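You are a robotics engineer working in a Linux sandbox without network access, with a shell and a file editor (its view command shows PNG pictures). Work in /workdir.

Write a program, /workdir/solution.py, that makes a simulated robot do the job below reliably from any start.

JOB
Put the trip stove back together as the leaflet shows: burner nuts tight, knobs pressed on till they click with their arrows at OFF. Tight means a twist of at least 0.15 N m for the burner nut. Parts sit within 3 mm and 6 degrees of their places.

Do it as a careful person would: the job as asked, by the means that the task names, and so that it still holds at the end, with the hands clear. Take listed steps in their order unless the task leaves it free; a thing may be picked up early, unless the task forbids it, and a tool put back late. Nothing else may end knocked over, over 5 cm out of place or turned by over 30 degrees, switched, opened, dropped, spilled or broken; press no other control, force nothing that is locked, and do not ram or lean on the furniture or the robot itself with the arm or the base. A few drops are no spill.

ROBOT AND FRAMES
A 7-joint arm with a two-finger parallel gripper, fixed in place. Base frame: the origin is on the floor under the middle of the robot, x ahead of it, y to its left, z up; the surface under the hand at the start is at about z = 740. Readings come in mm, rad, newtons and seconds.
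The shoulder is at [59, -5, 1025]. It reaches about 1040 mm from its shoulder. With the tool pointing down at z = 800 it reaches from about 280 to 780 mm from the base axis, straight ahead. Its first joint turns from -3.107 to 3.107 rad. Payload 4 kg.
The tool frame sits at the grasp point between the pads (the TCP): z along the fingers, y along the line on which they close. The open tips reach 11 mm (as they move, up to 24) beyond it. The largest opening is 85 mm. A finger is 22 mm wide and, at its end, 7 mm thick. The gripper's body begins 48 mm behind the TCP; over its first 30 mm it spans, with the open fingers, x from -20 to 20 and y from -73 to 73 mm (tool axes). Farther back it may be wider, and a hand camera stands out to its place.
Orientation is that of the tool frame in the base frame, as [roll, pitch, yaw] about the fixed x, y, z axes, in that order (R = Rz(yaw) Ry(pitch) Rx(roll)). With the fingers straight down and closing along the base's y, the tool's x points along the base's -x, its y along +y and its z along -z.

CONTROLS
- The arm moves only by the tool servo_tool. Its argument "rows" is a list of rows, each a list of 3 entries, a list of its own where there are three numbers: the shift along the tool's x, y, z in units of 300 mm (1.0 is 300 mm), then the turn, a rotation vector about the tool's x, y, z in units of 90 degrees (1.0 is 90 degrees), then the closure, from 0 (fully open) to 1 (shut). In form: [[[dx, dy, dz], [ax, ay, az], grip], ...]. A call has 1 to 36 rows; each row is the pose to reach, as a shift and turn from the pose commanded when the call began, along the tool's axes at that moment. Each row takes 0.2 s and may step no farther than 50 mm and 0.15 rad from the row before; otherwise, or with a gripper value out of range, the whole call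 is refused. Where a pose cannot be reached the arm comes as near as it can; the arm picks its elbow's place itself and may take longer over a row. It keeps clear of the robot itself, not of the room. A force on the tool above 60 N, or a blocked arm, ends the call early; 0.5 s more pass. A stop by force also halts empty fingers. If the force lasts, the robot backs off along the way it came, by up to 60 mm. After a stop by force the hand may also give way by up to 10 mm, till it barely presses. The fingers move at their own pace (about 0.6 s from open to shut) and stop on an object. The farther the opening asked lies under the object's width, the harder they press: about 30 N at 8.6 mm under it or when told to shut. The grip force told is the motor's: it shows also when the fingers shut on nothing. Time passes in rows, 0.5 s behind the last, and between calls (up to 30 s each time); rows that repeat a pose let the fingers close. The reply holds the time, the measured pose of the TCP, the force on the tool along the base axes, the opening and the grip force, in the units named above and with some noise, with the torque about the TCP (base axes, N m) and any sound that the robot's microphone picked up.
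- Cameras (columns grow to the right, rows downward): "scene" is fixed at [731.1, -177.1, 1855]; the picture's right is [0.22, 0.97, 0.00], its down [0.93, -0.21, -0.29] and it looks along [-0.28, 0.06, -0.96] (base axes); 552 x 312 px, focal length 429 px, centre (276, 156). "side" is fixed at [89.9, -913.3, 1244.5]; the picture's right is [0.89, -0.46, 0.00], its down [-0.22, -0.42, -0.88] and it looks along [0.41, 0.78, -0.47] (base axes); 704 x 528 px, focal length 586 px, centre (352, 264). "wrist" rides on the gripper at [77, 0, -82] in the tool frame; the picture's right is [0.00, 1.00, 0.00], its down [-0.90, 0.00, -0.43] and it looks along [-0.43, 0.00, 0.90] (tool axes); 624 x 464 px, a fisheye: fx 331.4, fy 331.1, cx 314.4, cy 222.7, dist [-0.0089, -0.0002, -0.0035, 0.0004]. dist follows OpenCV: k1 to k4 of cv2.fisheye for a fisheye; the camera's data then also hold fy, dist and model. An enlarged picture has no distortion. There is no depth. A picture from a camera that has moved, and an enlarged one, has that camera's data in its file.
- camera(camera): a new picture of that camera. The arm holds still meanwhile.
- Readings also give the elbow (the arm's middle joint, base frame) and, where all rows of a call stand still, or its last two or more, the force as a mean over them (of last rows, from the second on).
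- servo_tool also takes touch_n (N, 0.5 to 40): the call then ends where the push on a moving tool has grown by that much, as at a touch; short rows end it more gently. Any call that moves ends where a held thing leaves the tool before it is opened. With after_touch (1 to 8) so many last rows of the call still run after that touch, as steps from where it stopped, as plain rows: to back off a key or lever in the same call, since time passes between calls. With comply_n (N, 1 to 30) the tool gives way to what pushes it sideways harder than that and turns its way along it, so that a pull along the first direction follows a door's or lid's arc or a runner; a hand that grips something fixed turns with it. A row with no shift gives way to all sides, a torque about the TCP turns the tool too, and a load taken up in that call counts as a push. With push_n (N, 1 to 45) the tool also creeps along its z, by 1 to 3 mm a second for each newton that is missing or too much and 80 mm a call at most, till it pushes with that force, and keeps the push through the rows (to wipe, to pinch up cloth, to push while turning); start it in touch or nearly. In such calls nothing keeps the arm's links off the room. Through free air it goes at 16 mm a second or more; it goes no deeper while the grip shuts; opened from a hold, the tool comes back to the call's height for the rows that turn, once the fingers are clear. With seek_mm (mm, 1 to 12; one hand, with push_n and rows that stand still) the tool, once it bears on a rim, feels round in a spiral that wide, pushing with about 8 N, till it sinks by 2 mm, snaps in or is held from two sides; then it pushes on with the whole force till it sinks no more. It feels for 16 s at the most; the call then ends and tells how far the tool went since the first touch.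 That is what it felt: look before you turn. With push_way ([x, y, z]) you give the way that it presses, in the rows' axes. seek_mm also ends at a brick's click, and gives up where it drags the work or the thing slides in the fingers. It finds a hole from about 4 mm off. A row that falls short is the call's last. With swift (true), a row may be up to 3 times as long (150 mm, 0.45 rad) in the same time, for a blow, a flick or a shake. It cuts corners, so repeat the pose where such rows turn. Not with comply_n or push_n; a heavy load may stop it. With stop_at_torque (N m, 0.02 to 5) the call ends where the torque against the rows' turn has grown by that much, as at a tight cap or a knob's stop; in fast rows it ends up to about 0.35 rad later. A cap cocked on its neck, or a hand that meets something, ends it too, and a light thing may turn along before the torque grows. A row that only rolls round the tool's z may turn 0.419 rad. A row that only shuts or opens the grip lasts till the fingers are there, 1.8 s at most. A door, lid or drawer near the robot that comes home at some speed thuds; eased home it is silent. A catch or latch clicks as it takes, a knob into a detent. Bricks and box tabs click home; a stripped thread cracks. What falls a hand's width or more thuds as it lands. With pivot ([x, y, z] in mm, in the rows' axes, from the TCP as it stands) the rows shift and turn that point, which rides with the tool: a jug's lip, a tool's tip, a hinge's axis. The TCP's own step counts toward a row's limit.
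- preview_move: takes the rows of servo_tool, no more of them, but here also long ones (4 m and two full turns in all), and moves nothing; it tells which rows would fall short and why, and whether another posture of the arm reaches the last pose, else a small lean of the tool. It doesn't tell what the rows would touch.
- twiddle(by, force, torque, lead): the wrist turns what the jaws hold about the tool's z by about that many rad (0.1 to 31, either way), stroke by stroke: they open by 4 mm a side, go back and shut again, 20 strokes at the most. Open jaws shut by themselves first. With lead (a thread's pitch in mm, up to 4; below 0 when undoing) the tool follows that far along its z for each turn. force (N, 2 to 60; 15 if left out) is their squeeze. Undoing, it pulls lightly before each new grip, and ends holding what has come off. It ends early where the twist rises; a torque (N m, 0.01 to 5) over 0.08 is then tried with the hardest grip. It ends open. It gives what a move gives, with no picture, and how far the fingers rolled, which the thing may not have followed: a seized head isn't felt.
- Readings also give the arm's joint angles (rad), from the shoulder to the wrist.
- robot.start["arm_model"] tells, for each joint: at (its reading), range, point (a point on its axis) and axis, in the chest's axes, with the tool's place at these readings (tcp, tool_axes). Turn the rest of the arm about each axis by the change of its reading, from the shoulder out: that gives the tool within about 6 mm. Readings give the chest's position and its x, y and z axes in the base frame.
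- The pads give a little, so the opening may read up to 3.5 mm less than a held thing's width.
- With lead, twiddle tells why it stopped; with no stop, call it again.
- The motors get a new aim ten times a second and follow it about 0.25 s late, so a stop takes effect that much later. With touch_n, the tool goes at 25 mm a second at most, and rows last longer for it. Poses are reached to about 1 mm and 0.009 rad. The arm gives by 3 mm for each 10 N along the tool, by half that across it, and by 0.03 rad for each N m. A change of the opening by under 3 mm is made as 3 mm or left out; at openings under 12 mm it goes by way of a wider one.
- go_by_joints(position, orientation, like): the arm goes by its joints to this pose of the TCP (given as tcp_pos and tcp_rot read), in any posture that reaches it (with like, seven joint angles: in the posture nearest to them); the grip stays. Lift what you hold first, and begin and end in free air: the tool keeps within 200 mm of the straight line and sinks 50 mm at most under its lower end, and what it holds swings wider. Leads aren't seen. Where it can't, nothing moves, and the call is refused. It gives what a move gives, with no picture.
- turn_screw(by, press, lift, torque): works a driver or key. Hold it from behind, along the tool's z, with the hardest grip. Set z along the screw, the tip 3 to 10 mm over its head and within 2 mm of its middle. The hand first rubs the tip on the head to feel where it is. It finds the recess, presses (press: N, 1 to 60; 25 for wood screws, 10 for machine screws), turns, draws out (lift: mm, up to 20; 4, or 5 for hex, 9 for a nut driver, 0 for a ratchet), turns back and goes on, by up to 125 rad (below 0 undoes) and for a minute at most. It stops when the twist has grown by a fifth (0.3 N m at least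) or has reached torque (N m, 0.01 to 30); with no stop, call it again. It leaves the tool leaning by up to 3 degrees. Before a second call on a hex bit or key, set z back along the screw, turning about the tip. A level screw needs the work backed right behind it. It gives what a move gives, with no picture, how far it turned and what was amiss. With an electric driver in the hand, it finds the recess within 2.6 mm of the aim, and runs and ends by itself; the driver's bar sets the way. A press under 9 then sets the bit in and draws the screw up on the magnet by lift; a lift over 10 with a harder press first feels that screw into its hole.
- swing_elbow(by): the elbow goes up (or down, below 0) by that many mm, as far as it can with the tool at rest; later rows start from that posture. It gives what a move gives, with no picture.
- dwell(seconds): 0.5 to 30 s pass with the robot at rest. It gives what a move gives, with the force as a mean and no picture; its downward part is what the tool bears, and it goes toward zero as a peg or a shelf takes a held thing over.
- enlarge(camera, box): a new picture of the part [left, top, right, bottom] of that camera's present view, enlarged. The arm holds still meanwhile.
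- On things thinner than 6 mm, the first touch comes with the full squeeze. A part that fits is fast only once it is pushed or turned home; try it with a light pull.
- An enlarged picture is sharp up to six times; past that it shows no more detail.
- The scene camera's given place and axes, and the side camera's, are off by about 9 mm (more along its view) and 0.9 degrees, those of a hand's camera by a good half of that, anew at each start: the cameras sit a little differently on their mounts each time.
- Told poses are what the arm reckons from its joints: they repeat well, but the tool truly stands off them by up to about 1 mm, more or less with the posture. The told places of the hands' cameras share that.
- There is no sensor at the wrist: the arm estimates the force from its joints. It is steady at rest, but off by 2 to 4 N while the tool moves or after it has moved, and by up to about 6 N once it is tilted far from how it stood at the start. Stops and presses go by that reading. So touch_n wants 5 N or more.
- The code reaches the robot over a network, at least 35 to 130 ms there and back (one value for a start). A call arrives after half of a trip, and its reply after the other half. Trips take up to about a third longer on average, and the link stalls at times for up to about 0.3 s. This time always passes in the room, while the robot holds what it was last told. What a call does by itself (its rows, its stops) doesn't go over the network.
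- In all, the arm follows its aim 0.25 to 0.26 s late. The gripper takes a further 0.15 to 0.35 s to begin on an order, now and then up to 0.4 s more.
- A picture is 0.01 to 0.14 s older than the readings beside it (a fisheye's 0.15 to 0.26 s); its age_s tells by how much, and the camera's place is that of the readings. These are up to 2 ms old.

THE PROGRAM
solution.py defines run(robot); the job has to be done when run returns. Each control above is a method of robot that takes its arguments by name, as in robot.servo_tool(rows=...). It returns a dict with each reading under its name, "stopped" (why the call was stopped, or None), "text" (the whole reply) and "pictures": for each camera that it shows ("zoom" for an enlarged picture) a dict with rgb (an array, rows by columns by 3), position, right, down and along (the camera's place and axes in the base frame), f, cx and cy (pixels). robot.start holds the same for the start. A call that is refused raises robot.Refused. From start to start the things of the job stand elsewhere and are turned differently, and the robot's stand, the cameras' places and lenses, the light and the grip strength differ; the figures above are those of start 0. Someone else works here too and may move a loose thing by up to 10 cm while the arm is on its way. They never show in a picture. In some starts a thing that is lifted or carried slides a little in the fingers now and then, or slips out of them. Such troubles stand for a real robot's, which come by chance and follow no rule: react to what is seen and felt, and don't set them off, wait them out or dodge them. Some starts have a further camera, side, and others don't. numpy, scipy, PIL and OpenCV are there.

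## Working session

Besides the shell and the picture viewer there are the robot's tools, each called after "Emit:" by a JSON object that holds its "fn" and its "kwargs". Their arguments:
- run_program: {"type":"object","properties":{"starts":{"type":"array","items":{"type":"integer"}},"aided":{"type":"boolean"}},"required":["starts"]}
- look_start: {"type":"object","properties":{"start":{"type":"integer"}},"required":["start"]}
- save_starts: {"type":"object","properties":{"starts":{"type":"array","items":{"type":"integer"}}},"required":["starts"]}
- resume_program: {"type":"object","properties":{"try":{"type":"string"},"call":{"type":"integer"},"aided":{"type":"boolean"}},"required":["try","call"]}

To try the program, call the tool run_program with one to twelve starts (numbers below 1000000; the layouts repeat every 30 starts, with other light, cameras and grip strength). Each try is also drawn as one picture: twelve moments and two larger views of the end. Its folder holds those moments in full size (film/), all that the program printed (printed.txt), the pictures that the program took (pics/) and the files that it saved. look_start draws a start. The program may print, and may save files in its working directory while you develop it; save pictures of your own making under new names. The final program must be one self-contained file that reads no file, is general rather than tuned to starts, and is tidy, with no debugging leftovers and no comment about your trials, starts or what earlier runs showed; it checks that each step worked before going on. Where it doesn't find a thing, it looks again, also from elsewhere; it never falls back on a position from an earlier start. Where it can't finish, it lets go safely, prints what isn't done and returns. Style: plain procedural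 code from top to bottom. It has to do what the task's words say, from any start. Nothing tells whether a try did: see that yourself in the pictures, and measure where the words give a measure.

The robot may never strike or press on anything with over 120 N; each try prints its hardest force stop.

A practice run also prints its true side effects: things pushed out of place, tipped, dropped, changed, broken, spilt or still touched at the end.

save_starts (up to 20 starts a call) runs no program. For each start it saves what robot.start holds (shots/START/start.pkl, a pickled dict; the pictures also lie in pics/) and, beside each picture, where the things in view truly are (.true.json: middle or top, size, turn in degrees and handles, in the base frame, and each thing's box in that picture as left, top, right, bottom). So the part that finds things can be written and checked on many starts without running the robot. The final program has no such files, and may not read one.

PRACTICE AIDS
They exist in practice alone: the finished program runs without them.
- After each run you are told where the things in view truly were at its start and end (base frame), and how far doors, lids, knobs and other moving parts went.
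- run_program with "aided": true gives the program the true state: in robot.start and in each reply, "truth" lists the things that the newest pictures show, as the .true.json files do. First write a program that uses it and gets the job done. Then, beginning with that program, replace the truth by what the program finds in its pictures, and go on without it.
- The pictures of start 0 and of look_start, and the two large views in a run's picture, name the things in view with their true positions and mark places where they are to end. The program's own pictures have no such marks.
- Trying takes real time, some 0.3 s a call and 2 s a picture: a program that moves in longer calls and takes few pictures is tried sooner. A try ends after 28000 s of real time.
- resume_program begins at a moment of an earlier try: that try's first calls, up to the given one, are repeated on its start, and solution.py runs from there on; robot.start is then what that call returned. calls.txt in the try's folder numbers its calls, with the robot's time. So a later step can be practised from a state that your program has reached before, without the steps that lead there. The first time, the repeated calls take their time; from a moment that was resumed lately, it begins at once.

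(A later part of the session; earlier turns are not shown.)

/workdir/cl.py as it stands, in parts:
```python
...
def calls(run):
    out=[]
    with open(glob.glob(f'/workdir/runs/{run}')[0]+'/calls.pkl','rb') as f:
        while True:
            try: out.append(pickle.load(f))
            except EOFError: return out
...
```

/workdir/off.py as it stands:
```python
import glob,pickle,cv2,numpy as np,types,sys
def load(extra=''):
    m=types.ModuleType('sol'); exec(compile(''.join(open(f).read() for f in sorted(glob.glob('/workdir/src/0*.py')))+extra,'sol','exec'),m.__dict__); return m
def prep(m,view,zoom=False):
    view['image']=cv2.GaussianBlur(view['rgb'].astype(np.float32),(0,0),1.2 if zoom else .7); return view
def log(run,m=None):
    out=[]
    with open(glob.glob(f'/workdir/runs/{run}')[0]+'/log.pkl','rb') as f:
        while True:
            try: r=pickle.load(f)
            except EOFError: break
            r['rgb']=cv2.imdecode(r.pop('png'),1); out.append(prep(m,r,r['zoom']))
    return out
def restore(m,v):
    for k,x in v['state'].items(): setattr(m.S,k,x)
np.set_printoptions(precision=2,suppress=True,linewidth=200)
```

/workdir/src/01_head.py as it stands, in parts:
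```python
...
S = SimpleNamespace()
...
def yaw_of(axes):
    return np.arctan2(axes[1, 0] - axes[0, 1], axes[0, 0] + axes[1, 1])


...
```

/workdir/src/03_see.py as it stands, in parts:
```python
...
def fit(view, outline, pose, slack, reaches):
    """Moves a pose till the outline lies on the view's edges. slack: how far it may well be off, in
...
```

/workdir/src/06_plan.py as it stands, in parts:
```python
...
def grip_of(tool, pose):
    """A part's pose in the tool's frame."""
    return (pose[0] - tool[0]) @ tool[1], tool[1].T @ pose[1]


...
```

```bash
cd /workdir && for r in 1 4 11 13 3; do echo "== $r"; grep -E "stroke|twiddle|seated burner nut|seek|shut 2[34]" runs/016_start$r/say.txt | grep -v TEST | awk '/ stroke /{printf "%s%s ", $(NF>0?(($1=="[")?4:3):3), (/stopped/?"*":""); next} {print ""; print}' | sed 's/\[-\?[0-9., -]*\] \[-\?[0-9., -]*\] \[-\?[0-9., -]*\]//' | cut -c1-140 | grep -v '^$'; done
```

```text
== 1
[ 275.9] shut 24.1 26.9 [2.8, 0.1, 1.5]
[ 290.9] seek gap 5.4 [-0.13  0.29]  | stopped in row 4: it sank and bears again, or is held from two sides; the commanded pose is now the m
4.60 4.60 4.60 4.60 4.60 4.60 4.60 4.60 1.15* 
[ 463.8] twiddle   | fingers rolled: 7.994 | strokes: 6
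[ 525.0] twiddle   | fingers rolled: 5.061 | strokes: 6
[ 594.5] twiddle   | fingers rolled: 6.231 | strokes: 9
[ 655.2] twiddle   | fingers rolled: 5.899 | strokes: 8
[ 720.9] twiddle   | fingers rolled: 6.894 | strokes: 8
[ 727.0] seated burner nut [-0.01  0.46 -0.48] [ 0.35 -0.17  0.  ] 0.95
[ 736.5] shut 23.3 26.9 [3.0, -1.4, 1.5]
[ 754.5] seek gap 5.3 [-0.3 -0.2]  | stopped in row 4: it sank and bears again, or is held from two sides; the commanded pose is now the mea
4.60 4.60 4.60 4.59 4.60 4.61 2.62* 4.60 3.29* 
[ 883.4] twiddle   | fingers rolled: 0.82 | strokes: 2 | stopped: the twist at the wrist rose to the torque asked for
[ 921.8] seated burner nut [ 0.25  0.29 -0.05] [ 0.09 -0.26  0.  ] 0.95
== 4
[ 285.9] shut 24.0 42.5 [2.2, -0.4, 0.2]
[ 311.8] seek gap 4.5 [-0.91 -0.29] 
4.60 4.60 4.60 4.61 4.60 4.60 4.60 0.71* 
[ 453.3] twiddle   | fingers rolled: 5.794 | strokes: 4 | stopped: the twist at the wrist rose to the torque asked for
[ 457.2] seated burner nut [ 0.62  0.48 -0.62] [ 0.08 -0.26  0.  ] 0.96
[ 466.4] shut 24.0 42.7 [1.1, 0.3, -0.8]
[ 489.8] seek gap 3.7 [ 0.1  -0.42] 
4.60 4.61 4.60 4.60 4.60 4.61 4.60 2.43* 
[ 641.5] twiddle   | fingers rolled: 3.875 | strokes: 5 | stopped: the twist at the wrist rose to the torque asked for
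[ 682.2] seated burner nut [ 0.48  0.55 -0.45] [ 0.07 -0.13 -0.  ] 0.98
== 11
[ 261.6] shut 23.5 25.9 [1.6, -1.7, 1.0]
[ 288.0] seek gap 2.0 [2.15 0.61] 
4.60 4.61 4.61 4.60 4.61 1.60* 4.60 2.02* 
[ 434.6] twiddle   | fingers rolled: 7.295 | strokes: 5 | stopped: it turns too hard, or the strokes slip, at about 0.27 N m
[ 439.2] seated burner nut [-0.32  0.12 -0.53] [ 0.08 -0.18 -0.  ] 0.90
[ 447.8] shut 24.0 26.4 [1.2, -0.9, -1.1]
[ 473.6] seek gap 2.5 [2.4  0.21] 
4.60 4.60 4.60 4.60 4.60 4.60 4.60 4.58 0.72* 
[ 630.0] twiddle   | fingers rolled: 5.236 | strokes: 4 | stopped: the twist at the wrist rose to the torque asked for
[ 663.2] seated burner nut [ 0.04  0.2  -0.4 ] [ 0.1  -0.31  0.  ] 0.94
== 13
[ 272.4] shut 23.7 26.1 [1.0, -0.5, 0.7]
[ 291.0] seek gap 4.5 [-1.04  0.34]  | stopped in row 4: it sank and bears again, or is held from two sides; the commanded pose is now the m
4.60 4.61 4.60 4.60 4.60 4.60 0.65* 
[ 399.4] twiddle   | fingers rolled: 7.994 | strokes: 3
[ 426.2] twiddle   | fingers rolled: 1.71 | strokes: 3 | stopped: it turns too hard, or the strokes slip, at about 0.27 N m
[ 431.8] seated burner nut [ 0.02  0.13 -0.68] [ 0.06 -0.24 -0.  ] 0.96
[ 441.2] shut 23.9 26.5 [0.1, -0.6, -0.3]
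[ 456.5] seek gap 3.9 [ 0.17 -0.07]  | stopped in row 4: it sank and bears again, or is held from two sides; the commanded pose is now the m
4.61 1.63* 4.60 4.61 4.60 4.60 4.60 4.60 2.11* 
[ 596.5] twiddle   | fingers rolled: 3.368 | strokes: 3 | stopped: the twist at the wrist rose to the torque asked for
[ 641.2] seated burner nut [ 0.47  0.33 -0.72] [ 0.08 -0.25  0.  ] 0.94
== 3
[ 259.8] shut 23.8 30.1 [-0.6, -1.4, 2.0]
[ 285.1] seek gap 3.4 [0.91 0.27] 
4.60 4.60 4.60 4.60 4.61 4.61 4.61 4.60 2.61* 
[ 413.3] twiddle   | fingers rolled: 0.017 | strokes: 2 | stopped: the twist at the wrist rose to the torque asked for
[ 416.7] seated burner nut [ 0.29  0.47 -0.46] [ 0.04 -0.24  0.  ] 0.94
[ 424.9] shut 24.1 29.9 [0.1, -1.2, 3.4]
[ 448.4] seek gap 3.3 [ 1.46 -0.08] 
4.60 4.60 4.61 4.60 4.60 4.60 4.60 4.59 1.56* 
[ 607.0] twiddle   | fingers rolled: 4.363 | strokes: 4 | stopped: the twist at the wrist rose to the torque asked for
[ 639.1] seated burner nut [ 0.43 -0.08 -0.35] [ 0.03 -0.26 -0.  ] 0.98
```

```bash
cd /workdir && python3 cl.py 016_start13 016_start3 016_start1 | awk '{n=gsub(/\[/,"["); if (n>1 || /==/) print}' | cut -c1-260; grep -hE "LOST|STUCK|MOVED|stove ok False|NOT SEATED|stood|HEARD" runs/016*/say.txt | sed 's/^\[ *[0-9.]*\] //' | cut -c1-60 | sort | uniq -c
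```

```text
== 016_start13
276  plate w23.7: 276:[11 -1 62] t0 h8 278:[ 9  0 54] t0 h8 282:[ 5  0 36] t0 h8
348  plate w23.7: 348:[ 0 -1 31] t0 h8 353:[ 1  0 30] t0 h8
445  plate w23.9: 445:[-1  1 61] t0 h8 446:[-1  1 53] t0 h8 448:[-1  1 34] t0 h8
547  plate w23.7: 547:[ 1 -1 29] t0 h8 551:[ 1  0 28] t0 h8
759 te bar w9.7: 759:[ 1  0 33] t0 h63 761:[ 0  0 62] t0 h63
== 016_start3
263  plate w23.8: 263:[ 2  1 61] t0 h8 264:[ 2  1 53] t0 h8 268:[ 0  1 35] t0 h8 285:[ 0  1 33] t0 h8
331  plate w23.8: 331:[-1 -1 30] t0 h8 337:[ 1 -1 29] t0 h8
344  plate w23.1: 344:[ 0 -1 31] t0 h8 348:[ 2 -1 29] t0 h8
358  plate w23.8: 358:[-1 -1 28] t0 h8 362:[ 1 -1 28] t0 h8
428  plate w24.1: 428:[-1  0 61] t0 h8 429:[-1  0 53] t0 h8 431:[ 0  1 35] t0 h8 448:[-2  1 33] t0 h8
574  plate w24.1: 574:[-1  0 27] t0 h8 576:[ 1  1 27] t0 h8
== 016_start1
280  plate w24.1: 280:[-1 -1 61] t0 h8 281:[-1  0 53] t0 h8 283:[-1  0 35] t0 h8
386  plate w23.7: 386:[ 1 -1 31] t0 h8 390:[ 0  0 29] t0 h8
740  plate w23.3: 740:[-1  0 62] t0 h8 741:[ 0  0 54] t0 h8 746:[-1  0 35] t0 h8
801  plate w23.7: 801:[ 1 -1 32] t0 h8 808:[ 1  1 30] t0 h8
828  plate w23.7: 828:[ 0 -1 31] t0 h8 832:[ 0  1 29] t0 h8
1012 te bar w9.6: 1012:[ 1  1 32] t0 h63 1020:[ 1  1 33] t1 h65 1022:[ 1  0 36] t1 h65 1025:[ 1  1 36] t0 h63
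1114 te bar w10.0: 1114:[ 0  0 33] t0 h63 1122:[ 0  0 37] t0 h63
     20 HEARD servo_tool : snap
      1 HEARD servo_tool : thud
      1 LOST brass ring  0.382, 1.34, 0.176]
      1 LOST burner nut 0.091, 0.71, -0.646]
      1 LOST burner plate , 0.12, 0.62, 0.695]
      1 LOST drip pan  0.122, 0.749, -0.606]
      1 LOST grate bar , 0.44, 0.14]
     11 NOT SEATED burner nut
      2 NOT SEATED drip pan
      1 in hand brass ring [ 1.44  0.62 -0.  ] 0.54 [ 0.1   0.39 -3.
      1 in hand drip pan [ 1.66 -1.86  0.  ] 0.39 [ 0.   -0.5  -4.68
      1 in hand knob [-1.36  0.18 -0.  ] 0.47 [0.94 0.32 3.36] -2.0 
      1 stood [ 0.11  0.   65.38] [ 0.8  -0.   69.07] 10.0
      1 stood [ 0.91  0.   64.07] [ 1.61 -0.   68.16] 10.0
```

```bash
cd /workdir && grep -E "LOST|MOVED|thud|NOT SEATED drip|stood" runs/016*/say.txt | cut -c1-150; grep -c . runs/016*/say.txt | tr '\n' ' '; echo; grep -E "shut [0-9.]+ " runs/016*/say.txt | awk '{for(i=1;i<=NF;i++) if($i=="shut" && $(i+1)<2) print}' | cut -c1-100; grep -E "insert" runs/016*/say.txt | grep -v "(0, 0) gap -\?[01]\.[0-9]" | grep -v "nut\|knob" | cut -c1-120; cut -c1-200 runs/016_start3/say.txt | grep -A4 -B6 thud
```

```text
runs/016_start1/say.txt:[ 151.4] LOST brass ring  0.382, 1.34, 0.176]
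runs/016_start1/say.txt:[1031.7] stood [ 0.91  0.   64.07] [ 1.61 -0.   68.16] 10.0
runs/016_start1/say.txt:[1134.6] stood [ 0.11  0.   65.38] [ 0.8  -0.   69.07] 10.0
runs/016_start13/say.txt:[ 767.7] LOST grate bar , 0.44, 0.14]
runs/016_start3/say.txt:[ 855.0] HEARD servo_tool : thud
runs/016_start4/say.txt:[  95.5] LOST drip pan  0.122, 0.749, -0.606]
runs/016_start4/say.txt:[ 254.8] LOST burner plate , 0.12, 0.62, 0.695]
runs/016_start6/say.txt:[  74.8] in hand drip pan [ 1.66 -1.86  0.  ] 0.39 [ 0.   -0.5  -4.68] -0.3 0.81 MOVED
runs/016_start6/say.txt:[  85.9] NOT SEATED drip pan
runs/016_start6/say.txt:[ 110.4] NOT SEATED drip pan
runs/016_start6/say.txt:[ 127.7] in hand brass ring [ 1.44  0.62 -0.  ] 0.54 [ 0.1   0.39 -3.69] -1.0 0.95 MOVED
runs/016_start7/say.txt:[ 446.8] LOST burner nut 0.091, 0.71, -0.646]
runs/016_start7/say.txt:[ 683.5] in hand knob [-1.36  0.18 -0.  ] 0.47 [0.94 0.32 3.36] -2.0 0.83 MOVED
runs/016_start1/say.txt:193 runs/016_start10/say.txt:173 runs/016_start11/say.txt:174 runs/016_start13/say.txt:178 runs/016_start3/say.txt:177 runs/016_start4/say.txt:188 runs/016_start6/say.txt:178 runs/016_start7/say.txt:186 runs/016_start8/say.txt:176 runs/016_start9/say.txt:176 
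runs/016_start7/say.txt:[ 460.2] shut 0.0 29.7 [0.2, -0.1, 0.8]
runs/016_start1/say.txt:[1024.7] insert grate bar (0, 0) gap 4.4 [0.34 0.53] [1.0, -1.3, 0.6] 10.0 stopped in row 11: t
runs/016_start1/say.txt:[1127.6] insert grate bar (0, 0) gap 3.5 [ 0.04 -0.15] [2.4, -2.9, 0.7] 10.0 stopped in row 12: 
runs/016_start6/say.txt:[ 227.1] insert burner plate (0, 0) gap 2.5 [ 0.3  -0.35] [-0.6, 0.4, 1.2] 56.4 stopped in row 9
[ 822.1] seated grate bar [0.17 0.07 0.  ] [0.   0.   0.25] 0.96
[ 832.0] grasp windscreen short -0.3  lean -0.00 open 19.5
[ 833.2] shut 3.3 25.3 [2.5, -0.4, 4.1]
[ 843.5] stove ok True
[ 851.3] insert windscreen (0, 0) gap 0.0 [ 1.23 -0.37] [3.0, -1.8, 8.4] 2.6 
[ 855.0] seated windscreen [-1.21 -1.69  0.  ] [0.   0.   1.53] 0.42
[ 855.0] HEARD servo_tool : thud
[ 869.0] grasp windscreen short 4.1 stopped in row 12: the force on the tool changed by as much as was asked; the commanded pose now lies on the row's line, as far along as the tool got lean -0.00 ope
[ 882.3] grasp windscreen short 3.7  lean -0.00 open 12.5
[ 899.8] grasp windscreen short 4.0 stopped in row 12: the force on the tool changed by as much as was asked; the commanded pose now lies on the row's line, as far along as the tool got lean -0.00 ope
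[ 913.9] grasp windscreen short 4.0  lean -0.00 open 12.5
```

```bash
cd /workdir && cat lv.py; python3 lv.py 016_start3 t 826 857; python3 - <<'EOF'
from cl import *
for name,k,r in calls('016_start3'):
    if 826<r['t']<857:
        t=[t for t in r.get('truth') or [] if 'screen' in t['name'] and np.linalg.norm(np.array(t['centre'][:2])-r['tcp_pos'][:2])<30]
        print(r['t'],name,len(k.get('rows',[])),r['tcp_pos'],r['tcp_rot'],r['grip_width'],r['ft_force'],[(x['centre'],x['tilt'],x.get('turn',x.get('yaw'))) for x in t][:1])
EOF
```

```text
import off,sys,cv2,numpy as np
def sheet(ims,labels,w=420,cols=3,out='v/a.png'):
    T=[]
    for im,l in zip(ims,labels):
        s=w/max(im.shape[:2]); t=cv2.resize(im,None,fx=s,fy=s,interpolation=cv2.INTER_AREA); t=np.ascontiguousarray(t)
        cv2.putText(t,l,(3,14),0,0.45,(255,255,0),1); T.append(t)
    H=max(t.shape[0] for t in T)
    T=[np.pad(t,((0,H-t.shape[0]),(0,w-t.shape[1]),(0,0))) for t in T]
    while len(T)%cols: T.append(T[0]*0)
    cv2.imwrite(out,np.vstack([np.hstack(T[i:i+cols]) for i in range(0,len(T),cols)])[...,::-1])
if __name__=='__main__':
    L=off.log(sys.argv[1]); 
    if len(sys.argv)==2:
        print(' '.join('%d:%s@%.0f'%(i,v['tag'][:6],v['t']) for i,v in enumerate(L))); sys.exit()
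    if sys.argv[2]=='t': idx=[i for i,v in enumerate(L) if float(sys.argv[3])<=v['t']<=float(sys.argv[4])]
    else: idx=[int(a) for a in sys.argv[2:]]
    sheet([L[i]['rgb'] for i in idx],['%d %s %.0f'%(i,L[i]['tag'],L[i]['t']) for i in idx],w=420 if len(idx)<=9 else 320,cols=3 if len(idx)<=9 else 4)
827.0 servo_tool 1 [473.3, -450.4, 889.1] [3.14, -0.005, -1.569] 20.1 [-1.5, 0.8, 3.7] [([475.0, -450.0, 802.0], 2, -90.0)]
827.7 servo_tool 1 [473.3, -450.3, 887.6] [3.14, -0.005, -1.567] 20.1 [-1.3, -0.3, 3.7] [([475.0, -450.0, 802.0], 2, -90.0)]
828.5 servo_tool 1 [472.4, -449.3, 886.9] [3.138, -0.004, -1.567] 20.1 [-1.2, -0.4, 3.0] [([475.0, -450.0, 802.0], 2, -90.0)]
829.3 servo_tool 1 [473.2, -449.8, 887.3] [3.138, -0.004, -1.567] 20.1 [-0.9, -0.3, 2.7] [([475.0, -450.0, 802.0], 2, -90.0)]
832.0 servo_tool 11 [473.3, -450.2, 832.0] [3.138, -0.004, -1.567] 20.1 [0.1, 0.1, 3.9] [([475.0, -450.0, 802.0], 2, -90.0)]
833.2 servo_tool 1 [475.3, -449.5, 832.7] [-3.136, -0.003, -1.569] 3.3 [2.5, -0.4, 4.1] [([476.0, -449.0, 802.0], 1, -90.0)]
834.5 servo_tool 3 [473.2, -450.0, 860.3] [3.138, -0.004, -1.569] 2.6 [0.9, -0.1, 0.3] [([473.0, -450.0, 830.0], 0, -90.0)]
842.3 servo_tool 36 [545.3, 110.0, 981.2] [-3.136, -0.003, -0.059] 2.6 [-0.1, -0.2, 1.5] [([545.0, 110.0, 951.0], 1, -3.0)]
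843.5 servo_tool 3 [545.2, 109.9, 961.0] [-3.136, -0.003, -0.059] 2.6 [0.5, -0.8, 3.4] [([545.0, 110.0, 930.0], 1, -3.0)]
844.5 servo_tool 1 [545.3, 109.8, 953.6] [-3.136, -0.003, -0.059] 2.6 [0.3, 0.8, 1.5] [([545.0, 110.0, 923.0], 1, -3.0)]
845.2 servo_tool 1 [545.7, 109.0, 953.3] [-3.136, -0.003, -0.059] 2.6 [-0.3, 1.2, 1.8] [([545.0, 109.0, 923.0], 1, -3.0)]
846.0 servo_tool 1 [546.8, 109.4, 953.9] [-3.136, -0.003, -0.059] 2.6 [0.4, 0.4, 1.2] [([546.0, 110.0, 923.0], 1, -3.0)]
846.8 servo_tool 1 [545.1, 110.0, 953.2] [-3.136, -0.003, -0.059] 2.6 [1.4, 0.1, 1.3] [([545.0, 110.0, 923.0], 1, -3.0)]
851.3 servo_tool 20 [547.3, 109.1, 879.7] [-3.137, 0.0, -0.059] 2.6 [3.0, -1.8, 8.4] [([547.0, 109.0, 849.0], 1, -3.0)]
853.3 servo_tool 1 [547.3, 109.0, 879.8] [-3.137, 0.0, -0.059] 12.9 [-0.4, -1.0, 3.3] [([547.0, 107.0, 849.0], 3, -3.0)]
854.3 servo_tool 2 [545.1, 109.7, 945.8] [-3.135, -0.002, -0.06] 12.9 [0.3, -0.2, 0.2] [([545.0, 104.0, 913.0], 2, -4.0)]
855.0 servo_tool 1 [545.2, 109.6, 945.5] [-3.136, 0.0, -0.06] 12.9 [0.3, -0.2, 0.6] [([545.0, 104.0, 913.0], 2, -4.0)]
```

View /workdir/v/a.png

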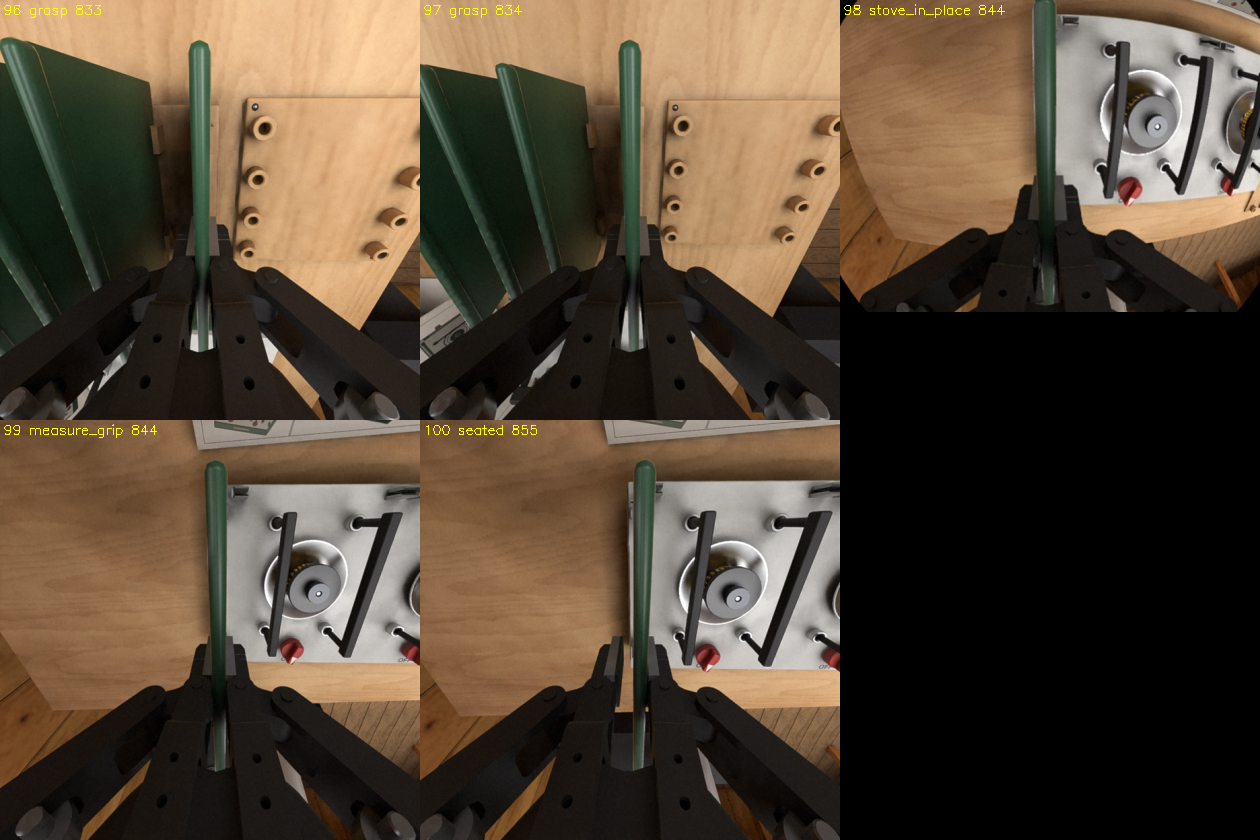

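```bash
cd /workdir && cat > x20.py <<'EOF'
from cl import *
import sys,glob,os
for run in sorted(sum([glob.glob('runs/'+a) for a in sys.argv[1:]],[])):
    C=calls(os.path.basename(run))
    for i,(name,k,r) in enumerate(C):
        if r['stopped'] and 'left the tool' in r['stopped']:
            j=i-1
            while C[j-1][2]['grip_force']>12: j-=1
            print(run[5:],'grasp t',C[j][2]['t'],C[j][2]['tcp_pos'],'w',C[j][2]['grip_width'],'| lost t',r['t'],r['tcp_pos'],'w',r['grip_width'],r['stopped'][:22],'of',len(k['rows']), 'heard' in r['text'])
            a={(t['name'],tuple(t['centre'])) for t in C[j][2].get('truth') or []}
            for m in range(i,min(i+4,len(C))):
                new=[(t['name'],t['centre'],t['tilt']) for t in C[m][2].get('truth') or [] if (t['name'],tuple(t['centre'])) not in a and t['name']!='trip stove' and not any(n==t['name'] and np.linalg.norm(np.array(c)-t['centre'])<1.5 for n,c in a)]
            print('     ',new)
EOF
python3 x20.py '016*' '012*' '013*'
```

```text
Traceback (most recent call last):
  File "/workdir/x20.py", line 4, in <module>
    C=calls(os.path.basename(run))
  File "/workdir/cl.py", line 6, in calls
    with open(glob.glob(f'/workdir/runs/{run}')[0]+'/calls.pkl','rb') as f:
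         ~~~~^^^^^^^^^^^^^^^^^^^^^^^^^^^^^^^^^^^^^^^^^^^^^^^^^^^^^^^^
FileNotFoundError: [Errno 2] No such file or directory: '/workdir/runs/012_start0/calls.pkl'
```

```bash
cd /workdir && python3 x20.py '016*' '013*'; grep -A12 LOST runs/016_start7/say.txt | cut -c1-150
```

```text
013_start13 grasp t 108.2 [311.2, -273.7, 813.3] w 9.9 | lost t 109.7 [310.9, -273.9, 841.4] w 0.0 stopped in row 3: the  of 3 False
      []
013_start13 grasp t 108.2 [311.2, -273.7, 813.3] w 9.9 | lost t 110.6 [310.9, -273.8, 872.2] w 0.0 stopped in row 1: the  of 17 False
      []
016_start1 grasp t 149.9 [682.2, 277.5, 761.4] w 54.0 | lost t 151.4 [682.6, 277.4, 821.5] w 21.8 stopped in row 4: the  of 15 False
      []
016_start13 grasp t 759.4 [309.5, -274.0, 812.7] w 9.7 | lost t 761.1 [309.9, -274.4, 841.4] w 0.0 stopped in row 3: the  of 3 False
      []
016_start4 grasp t 94.1 [402.8, 168.1, 769.5] w 31.2 | lost t 95.5 [403.4, 168.5, 868.7] w 0.0 stopped in row 4: the  of 15 False
      []
016_start4 grasp t 252.7 [248.3, -337.4, 760.6] w 58.1 | lost t 254.8 [303.4, -273.5, 836.2] w 37.7 stopped in row 8: the  of 21 False
      [('black burner plate', [280.0, -303.0, 744.0], 0)]
016_start7 grasp t 444.7 [319.4, 192.2, 765.1] w 23.5 | lost t 446.8 [396.0, 147.6, 864.3] w 0.0 stopped in row 7: the  of 12 False
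      []
[ 446.8] LOST burner nut 0.091, 0.71, -0.646]
elbow: [205.0, 75.9, 1412.9]
joints allow a turn about the tool's z of: [3.491, -5.061]
chest position: [-0.1, -0.0, 1024.9]
chest axes: [[1.0, 0.0, 0.0], [0.0, 1.0, 0.0], [0.0, 0.0, 1.0]]
stopped in row 7: the held thing left the tool; the commanded pose is now the measured one
[ 458.8] grasp burner nut short -0.3  lean -0.00 open 39.5
[ 460.2] shut 0.0 29.7 [0.2, -0.1, 0.8]
[ 475.8] grasp burner nut short -0.4  lean -0.00 open 39.5
[ 477.0] shut 24.1 37.2 [0.7, 1.3, 2.1]
[ 481.5] stove ok True
[ 481.5] in hand burner nut [-0.32  0.07 -0.  ] 0.94 [-1.12  0.1  -0.9 ] 0.5 0.90 
[ 485.7] insert burner nut (0, 0) gap 5.8 [0.07 0.2 ] [0.7, -0.1, -0.1] 23.5 stopped in row 8: th
```

```bash
cd /workdir && python3 cl.py 013_start13 | cut -c1-300; cut -c1-150 runs/013_start13/say.txt | grep -v "^[a-z]"; ls runs/013_start13 runs/016_start13
```

```text
== 013_start13
77 te bar w9.7: 77:[-1  0 33] t0 h63
108 te bar w9.9: 108:[-1  0 34] t0 h63 110:[-2  0 61] t0 h63
128 te bar w9.9: 128:[-1 -1 33] t0 h63
156 screen w3.2: 156:[ 1  0 33] t1 h108
189 screen w5.6: 189:[ 1 -1 35] t2 h108 190:[ 3 -1 62] t2 h108 198:[ 4  0 69] t0 h108 204:[ 4  0 69] t1 h110 206:[ 3  0 70] t1 h113 207:[ 4  0 69] t1 h109 214:[ 4  1 68] t1 h111 215:[ 4  1 69] t0 h108 215:[ 3  1 69] t1 h112 216:[ 3  0 69] t2 h115 219:[ 3  0 68] t2 h111 220:[ 3  0 69] t2 h113 220:[ 4
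[  27.9] stove [436.43  39.39 794.4 ] -92.0321454018592 [ 2.89 -3.25  3.3 ] [-0.27 -0.24 -0.12]
[  59.2] found {'drip pan': 2, 'brass ring': 2, 'copper ring': 2, 'burner plate': 2, 'burner nut': 2, 'knob': 2, 'grate bar': 4, 'windscreen': 4}
[  75.6] grasp grate bar short -0.9  lean -0.00 open 26
[  76.9] shut 9.7 27.1 [0.6, -0.7, 0.0]
[  85.2] stove ok True
[  91.2] insert grate bar (0, 0) gap -0.1 [0.84 0.07] [-0.3, -0.7, 4.2] 9.7 
[  95.2] seated grate bar [ 0.33 -0.14  0.  ] [ 0.    0.   -0.03] 0.97
[ 106.9] grasp grate bar short -0.7  lean -0.00 open 26
[ 108.2] shut 9.9 26.4 [0.4, 0.2, 1.7]
[ 110.6] LOST grate bar 0.086, 0.735, 0.738]
[ 126.6] grasp grate bar short -0.3  lean -0.00 open 26
[ 128.0] shut 9.9 27.2 [-1.0, -0.9, 0.6]
[ 133.4] stove ok True
[ 139.5] insert grate bar (0, 0) gap 0.1 [0.04 0.12] [-1.6, 0.3, 6.1] 9.7 
[ 143.4] seated grate bar [-0.14 -0.08  0.  ] [ 0.    0.   -0.01] 0.91
[ 154.6] grasp windscreen short -0.4  lean -0.00 open 20
[ 155.8] shut 3.2 23.2 [2.9, 0.5, -0.3]
[ 165.8] stove ok True
[ 172.6] insert windscreen (0, 0) gap -0.7 [0.33 0.06] [-0.8, -0.9, 6.6] 3.2 
[ 176.1] seated windscreen [-0.37  0.2   0.  ] [ 0.    0.   -1.45] 0.34
[ 176.1] NOT SEATED windscreen
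[ 187.7] grasp windscreen short 1.3  lean 0.08 open 11
[ 188.9] shut 5.6 23.9 [-2.9, 0.7, 3.0]
[ 197.6] stove ok True
[ 201.3] insert windscreen (0, 0) gap 34.6 [0.68 0.22] [0.9, -0.6, 0.0] 6.0 stopped in row 5: th
[ 207.1] insert windscreen (2.5, 0) gap 34.8 [ 1.69 -1.78] [0.9, -2.0, -0.4] 6.0 stopped in row 5: th
[ 212.9] insert windscreen (-2.5, 0) gap 34.9 [0.47 1.02] [1.0, 1.1, 0.1] 6.0 stopped in row 5: th
[ 218.6] insert windscreen (5, 0) gap 36.9 [ 1.91 -2.58] [0.7, -1.6, -2.3] 6.0 stopped in row 4: th
[ 224.5] insert windscreen (-5, 0) gap 33.8 [0.46 3.42] [-0.6, -0.2, -0.1] 6.0 stopped in row 5: th
[ 228.6] insert windscreen (0, 2) gap 34.1 [ 0.28 -0.75] [2.5, -0.5, 0.9] 6.0 stopped in row 5: th
[ 233.6] insert windscreen (0, -2) gap 34.1 [1.08 0.39] [-0.1, 0.8, -0.9] 6.0 stopped in row 5: th
[ 239.2] insert windscreen (7.5, 0) gap 37.8 [ 0.82 -3.18] [-0.5, -2.8, -0.9] 6.0 stopped in row 4: th
[ 245.2] insert windscreen (-7.5, 0) gap 34.6 [1.15 5.21] [-0.4, 0.9, -1.6] 6.0 stopped in row 5: th
[ 246.1] STUCK windscreen  0.33, -0.07]
runs/013_start13:
calls.pkl
calls.txt
film
film.png
log.pkl
pics
printed.txt
say.txt
solution.py

runs/016_start13:
calls.pkl
calls.txt
film
film.png
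log.pkl
pics
printed.txt
say.txt
solution.py
```

```bash
cd /workdir && cat > x21.py <<'EOF'
from cl import *
import sys,glob,os
for run in sorted(sum([glob.glob('runs/'+a) for a in sys.argv[1:]],[])):
    try: C=calls(os.path.basename(run))
    except FileNotFoundError: continue
    seen={}
    for i,(name,k,r) in enumerate(C):
        for t in r.get('truth') or []:
            c=np.array(t['centre'])
            L=seen.setdefault(t['name'],[])
            if not any(np.linalg.norm(c-o)<6 for o in L):
                d=np.linalg.norm(c[:2]-r['tcp_pos'][:2])
                if r['t']>62 and (c[2]<752 or t['name']=='trip stove' or ('bar' in t['name'] and abs(c[2]-779)<1) or ('screen' in t['name'] and abs(c[2]-802)<1)):
                    print(run[5:],r['t'],t['name'],c,'tcp',r['tcp_pos'],'nearest old %.0f'%min([np.linalg.norm(c-o) for o in L]+[999]),r['grip_force']>8)
                L.append(c)
EOF
python3 x21.py '016*' '014*' '013*'; python3 - <<'EOF'
from cl import *
C=calls('016_start1'); print(C[40][2]['truth'][0]); print({t['name'] for c in C for t in c[2].get('truth') or []})
EOF
```

```text
014_start15 65.5 drip pan [ 96. 466. 748.] tcp [122.5, 418.9, 788.7] nearest old 54 False
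014_start15 66.8 drip pan [ 91. 473. 748.] tcp [123.0, 420.1, 770.1] nearest old 9 False
014_start15 70.0 drip pan [ 69. 462. 748.] tcp [122.7, 419.6, 769.7] nearest old 25 False
016_start3 861.8 green windscreen [558. 189. 742.] tcp [524.9, -450.4, 899.0] nearest old 134 False
016_start4 254.8 black burner plate [ 280. -303.  744.] tcp [303.4, -273.5, 836.2] nearest old 48 False
{'name': 'trip stove', 'centre': [502.0, -15.0, 792.0], 'size': [436.0, 250.0, 104.0], 'yaw': -93.0, 'tilt': 0, 'foot_top_z': [740.0, 844.0]}
{'iron grate bar', 'brass flame ring', 'green windscreen', 'trip stove', 'drip pan', 'black burner plate', 'copper simmer ring'}
```

```bash
cd /workdir && python3 - <<'EOF'
from cl import *
for name,k,r in calls('014_start15'):
    if 54<r['t']<95:
        t=[(t['centre'],t['yaw'],t['tilt']) for t in r.get('truth') or [] if 'pan' in t['name']]
        print(r['t'],name,len(k.get('rows',[])),r['tcp_pos'],r['grip_width'],t,(r['stopped'] or '')[:30])
EOF
cat runs/014_start15/say.txt; python3 lv.py 014_start15 t 55 90
```

```text
58.4 servo_tool 15 [231.5, 627.6, 995.6] 85.1 [([125.0, 420.0, 748.0], -35.0, 0), ([232.0, 516.0, 748.0], -46.0, 0)] 
64.0 servo_tool 17 [121.4, 419.1, 835.2] 48.1 [([125.0, 420.0, 748.0], -35.0, 0), ([232.0, 516.0, 748.0], -46.0, 0)] 
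65.5 servo_tool 2 [122.5, 418.9, 788.7] 48.5 [([96.0, 466.0, 748.0], -35.0, 0), ([232.0, 516.0, 748.0], -46.0, 0)] 
66.8 servo_tool 4 [123.0, 420.1, 770.1] 48.5 [([91.0, 473.0, 748.0], -35.0, 0), ([232.0, 516.0, 748.0], -46.0, 0)] 
68.4 servo_tool 1 [123.1, 418.8, 769.7] 0.0 [([90.0, 444.0, 767.0], 1.0, 31), ([232.0, 516.0, 748.0], -46.0, 0)] 
70.0 servo_tool 1 [122.7, 419.6, 769.7] 48.5 [([69.0, 462.0, 748.0], -3.0, 0), ([232.0, 516.0, 748.0], -46.0, 0)] 
70.8 servo_tool 1 [122.5, 418.7, 809.3] 48.5 [([69.0, 462.0, 748.0], -3.0, 0), ([232.0, 516.0, 748.0], -46.0, 0)] 
73.4 servo_tool 10 [123.1, 419.5, 835.6] 48.5 [([69.0, 462.0, 748.0], -3.0, 0), ([232.0, 516.0, 748.0], -46.0, 0)] 
77.6 servo_tool 16 [115.0, 362.3, 951.0] 48.5 [([69.0, 462.0, 748.0], -3.0, 0), ([232.0, 516.0, 748.0], -46.0, 0)] 
82.6 servo_tool 17 [66.3, 460.8, 835.3] 48.5 [([69.0, 462.0, 748.0], -3.0, 0), ([232.0, 516.0, 748.0], -46.0, 0)] 
84.1 servo_tool 2 [65.9, 460.5, 788.8] 48.5 [([69.0, 462.0, 748.0], -3.0, 0), ([232.0, 516.0, 748.0], -46.0, 0)] 
85.4 servo_tool 4 [66.6, 460.6, 768.7] 48.5 [([69.0, 462.0, 748.0], -3.0, 0), ([232.0, 516.0, 748.0], -46.0, 0)] 
87.1 servo_tool 1 [66.8, 460.9, 769.0] 31.2 [([69.0, 461.0, 748.0], -3.0, 0), ([232.0, 516.0, 748.0], -46.0, 0)] 
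93.8 servo_tool 30 [538.1, 262.8, 896.9] 31.2 [([539.0, 265.0, 876.0], 31.0, 0), ([232.0, 516.0, 748.0], -46.0, 0)] 
[  26.7] stove [458.77 314.99 795.02] -40.99185235942604 [ 0.44 -1.89  6.76] [ 0.02 -0.34 -0.15]
[  58.4] found {'drip pan': 2, 'brass ring': 2, 'copper ring': 2, 'burner plate': 2, 'burner nut': 2, 'knob': 2, 'grate bar': 4, 'windscreen': 4}
[  66.8] grasp drip pan short 0.8  lean -0.00 open 48
[  68.4] shut 0.0 17.8 [-2.1, 1.2, 1.3]
[  85.4] grasp drip pan short -0.6  lean -0.00 open 48
[  87.1] shut 31.2 27.8 [-1.7, -0.8, -2.2]
[  93.8] stove ok True
```

View /workdir/v/a.png

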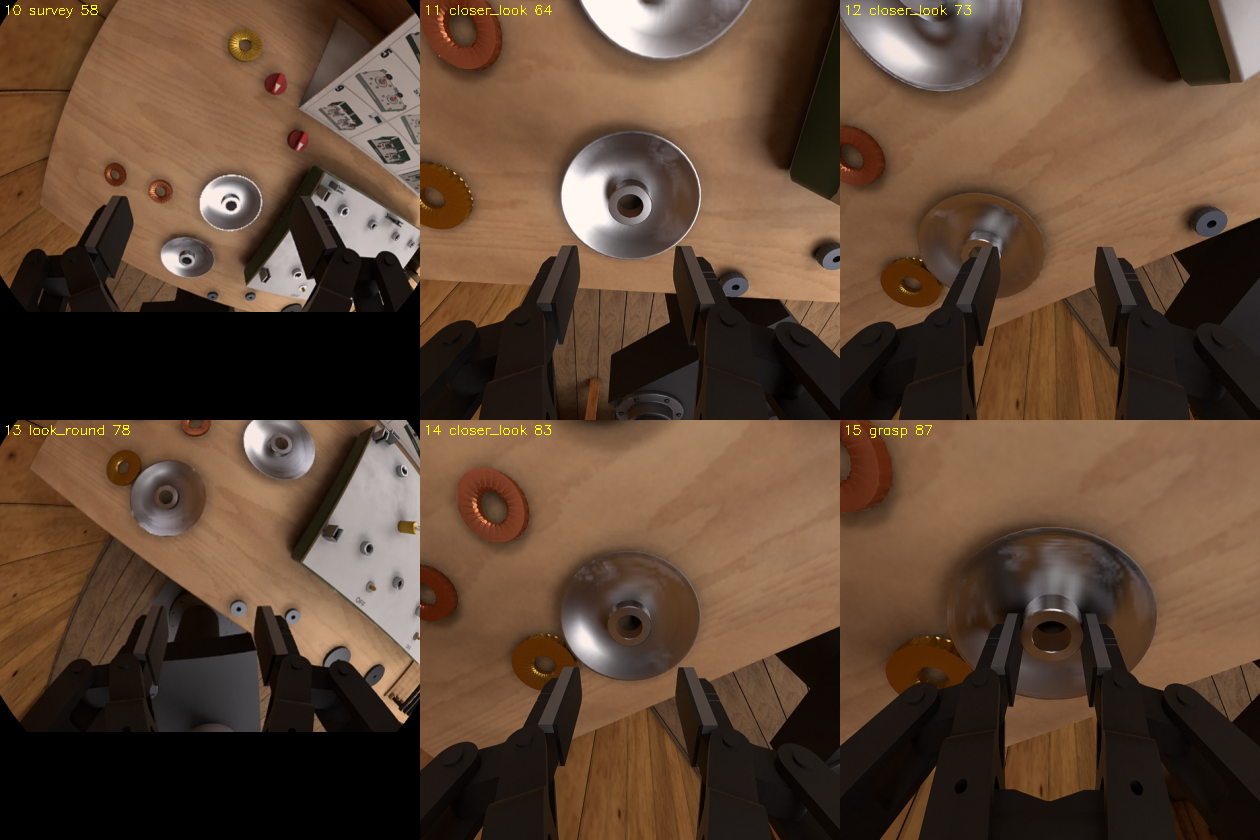

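```bash
cd /workdir && cat off.py; cat > x22.py <<'EOF'
import off,sys,numpy as np
M=off.load(); S=M.S
np.set_printoptions(precision=1,suppress=True,linewidth=220)
for run in sys.argv[1:]:
    L=off.log(run); out=[]
    for v in L:
        if v['tag']=='stove_in_place':
            off.restore(M,v)
            p=M.fit(v,M.STOVE_OUTLINE,S.stove,(3,3,0,0,0,0.01),(4,2,1.2))
            d,R=M.grip_of(S.stove,p)
            out.append('%.1f,%.1f,%.1f'%(d[0],d[1],np.degrees(M.yaw_of(R))))
    print(run,' '.join(out[:17]))
EOF
python3 x22.py 016_start3 016_start11 016_start6 016_start10; grep -h "seated" runs/016*/say.txt | sed 's/^\[ *[0-9.]*\] seated //' | python3 -c "
import sys,re,numpy as np,collections
D=collections.defaultdict(list)
for l in sys.stdin:
    k=l.split('[')[0]; D[k].append([float(x) for x in re.findall(r'-?\d+\.\d*',l)])
np.set_printoptions(precision=2,suppress=True,linewidth=200)
for k,v in D.items(): v=np.array(v); print(k,len(v),'\n  ',v.min(0),'\n  ',v.max(0))
"
```

```text
import glob,pickle,cv2,numpy as np,types,sys
def load(extra=''):
    m=types.ModuleType('sol'); exec(compile(''.join(open(f).read() for f in sorted(glob.glob('/workdir/src/0*.py')))+extra,'sol','exec'),m.__dict__); return m
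def prep(m,view,zoom=False):
    view['image']=cv2.GaussianBlur(view['rgb'].astype(np.float32),(0,0),1.2 if zoom else .7); return view
def log(run,m=None):
    out=[]
    with open(glob.glob(f'/workdir/runs/{run}')[0]+'/log.pkl','rb') as f:
        while True:
            try: r=pickle.load(f)
            except EOFError: break
            r['rgb']=cv2.imdecode(r.pop('png'),1); out.append(prep(m,r,r['zoom']))
    return out
def restore(m,v):
    for k,x in v['state'].items(): setattr(m.S,k,x)
np.set_printoptions(precision=2,suppress=True,linewidth=200)
016_start3 -0.9,0.1,0.0 0.3,0.7,0.1 -0.6,0.3,0.1 -0.1,0.6,0.1 -0.4,0.2,-0.0 0.2,0.7,0.1 -0.7,0.1,-0.1 0.3,0.5,0.1 -0.9,1.1,-0.0 0.0,0.5,0.1 -0.6,0.5,0.0 0.0,0.1,-0.1 0.4,0.6,0.1 0.4,0.6,-0.0 -0.3,0.3,-0.0 -0.8,0.1,0.1 1.3,0.4,-0.1
016_start11 -0.5,0.2,-0.0 -0.3,0.2,0.0 -0.2,0.2,-0.1 -0.6,0.5,0.1 -0.4,-0.0,-0.0 -0.1,0.6,0.1 -0.4,0.1,-0.0 -0.1,0.6,0.1 0.1,0.1,-0.0 0.1,0.2,-0.0 -0.5,0.5,-0.0 0.3,0.5,-0.0 0.0,0.4,-0.1 0.4,0.2,-0.0 0.2,-0.1,-0.0 -0.5,0.0,-0.0 -0.9,0.2,-0.3
016_start6 0.2,-0.3,0.1 -0.0,0.3,0.1 -0.3,-0.3,0.1 -0.2,0.2,0.1 -0.2,-0.3,0.2 -0.3,0.4,0.1 -0.6,-0.1,0.0 -0.1,-0.0,0.1 -0.6,-0.1,0.0 -0.2,0.0,0.1 -1.3,0.2,0.2 -0.4,0.5,0.1 -0.3,0.6,0.1 0.4,0.5,0.0 -0.2,-0.3,0.1 -0.7,-0.4,0.1 -0.3,0.4,-0.0
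016_start10 -0.5,0.3,-0.1 -0.1,0.4,-0.0 -0.6,0.4,-0.0 -0.2,0.5,0.1 -0.3,0.5,-0.1 -0.2,0.4,-0.0 -0.4,0.2,-0.1 0.2,0.2,0.1 -0.6,0.1,-0.0 0.1,0.1,0.0 -0.1,-0.1,0.0 0.0,0.4,-0.1 0.1,0.3,-0.1 0.3,0.8,-0.2 0.1,0.5,-0.0 -0.3,0.3,0.0 -0.3,-0.1,-0.1
drip pan  20 
   [-1.83 -0.18 -2.82 -2.   -0.62 -0.    0.65] 
   [-0.02  1.03 -1.44  3.48  2.02 -0.    0.92]
brass ring  20 
   [-0.17 -0.33 -1.76 -0.53 -0.33 -0.    0.71] 
   [ 0.8   0.97  0.62 -0.12  9.81 -0.    1.  ]
copper ring  20 
   [-0.89 -0.15 -0.34 -0.42  0.25  0.    0.7 ] 
   [0.38 1.18 2.08 3.33 3.2  0.   0.95]
burner plate  20 
   [-0.39 -0.41 -1.23 -2.61 -1.22  0.    0.72] 
   [0.74 0.94 1.06 0.19 6.14 0.   0.95]
burner nut  20 
   [-0.32 -0.08 -0.77 -0.14 -0.31 -0.    0.9 ] 
   [ 0.76  1.08 -0.05  0.35 -0.1  -0.    0.98]
knob  20 
   [ -0.46  -0.28  -0.41  -0.19   1.1  -41.41   0.89] 
   [ 0.49  1.61  0.24 -0.    1.42  0.57  0.96]
grate bar  39 
   [-0.38 -0.29  0.    0.    0.   -0.33  0.91] 
   [1.32 1.39 0.   0.   0.   0.42 1.  ]
windscreen  11 
   [-1.36 -2.09  0.    0.    0.   -0.09  0.42] 
   [0.67 1.81 0.   0.   0.   1.53 0.87]
```

```bash
cd /workdir && grep -E "seated knob" runs/016*/say.txt | cut -c1-110 | awk '{print}' | grep -v " -\?0\.[0-9 ]*\] 0" ; grep -E "seated (brass|burner plate)" runs/016*/say.txt | grep -E " [4-9]\.[0-9]+ +-?0\. +\]"; grep -A9 "in hand knob.*MOVED" runs/016_start7/say.txt | cut -c1-120; python3 lv.py 016_start7 t 668 712
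```

```text
runs/016_start10/say.txt:[ 638.9] seated knob [ 0.18 -0.12 -0.12] [ -0.02   1.31 -11.23] 0.93
runs/016_start3/say.txt:[ 711.8] seated knob [ 0.22  0.19 -0.14] [ -0.     1.29 -21.35] 0.94
runs/016_start7/say.txt:[ 706.1] seated knob [-0.36  0.47  0.05] [ -0.02   1.3  -41.41] 0.92
runs/016_start7/say.txt:[ 163.3] seated brass ring [-0.17  0.17 -1.76] [-0.13  9.81 -0.  ] 0.71
runs/016_start7/say.txt:[ 255.1] seated burner plate [ 0.35  0.14 -1.23] [ 0.14  6.14 -0.  ] 0.74
[ 683.5] in hand knob [-1.36  0.18 -0.  ] 0.47 [0.94 0.32 3.36] -2.0 0.83 MOVED
[ 689.0] insert knob (0, 0) gap 2.2 [-0.65  0.39] [0.1, -0.4, 2.3] 32.8 stopped in row 12: t
[ 697.0] rib 0.0 [-0.34  0.03 11.44] [-0.7, -0.8, -0.9]
[ 698.8] press 12 [ 0.66 -0.27 10.84] [-2.9, -0.3, 11.3] []
[ 698.8] HEARD servo_tool : snap
[ 700.6] press 24 [ 0.36 -0.27  9.94] [-5.2, -1.1, 22.5] [': snap']
[ 702.4] press 34 [ 0.46 -0.17  9.84] [-7.8, -0.2, 34.1] []
[ 706.1] seated knob [-0.36  0.47  0.05] [ -0.02   1.3  -41.41] 0.92
[ 715.5] grasp knob short -0.2  lean -0.00 open 49.6
[ 717.4] shut 33.9 36.9 [-0.5, 0.1, 0.3]
```

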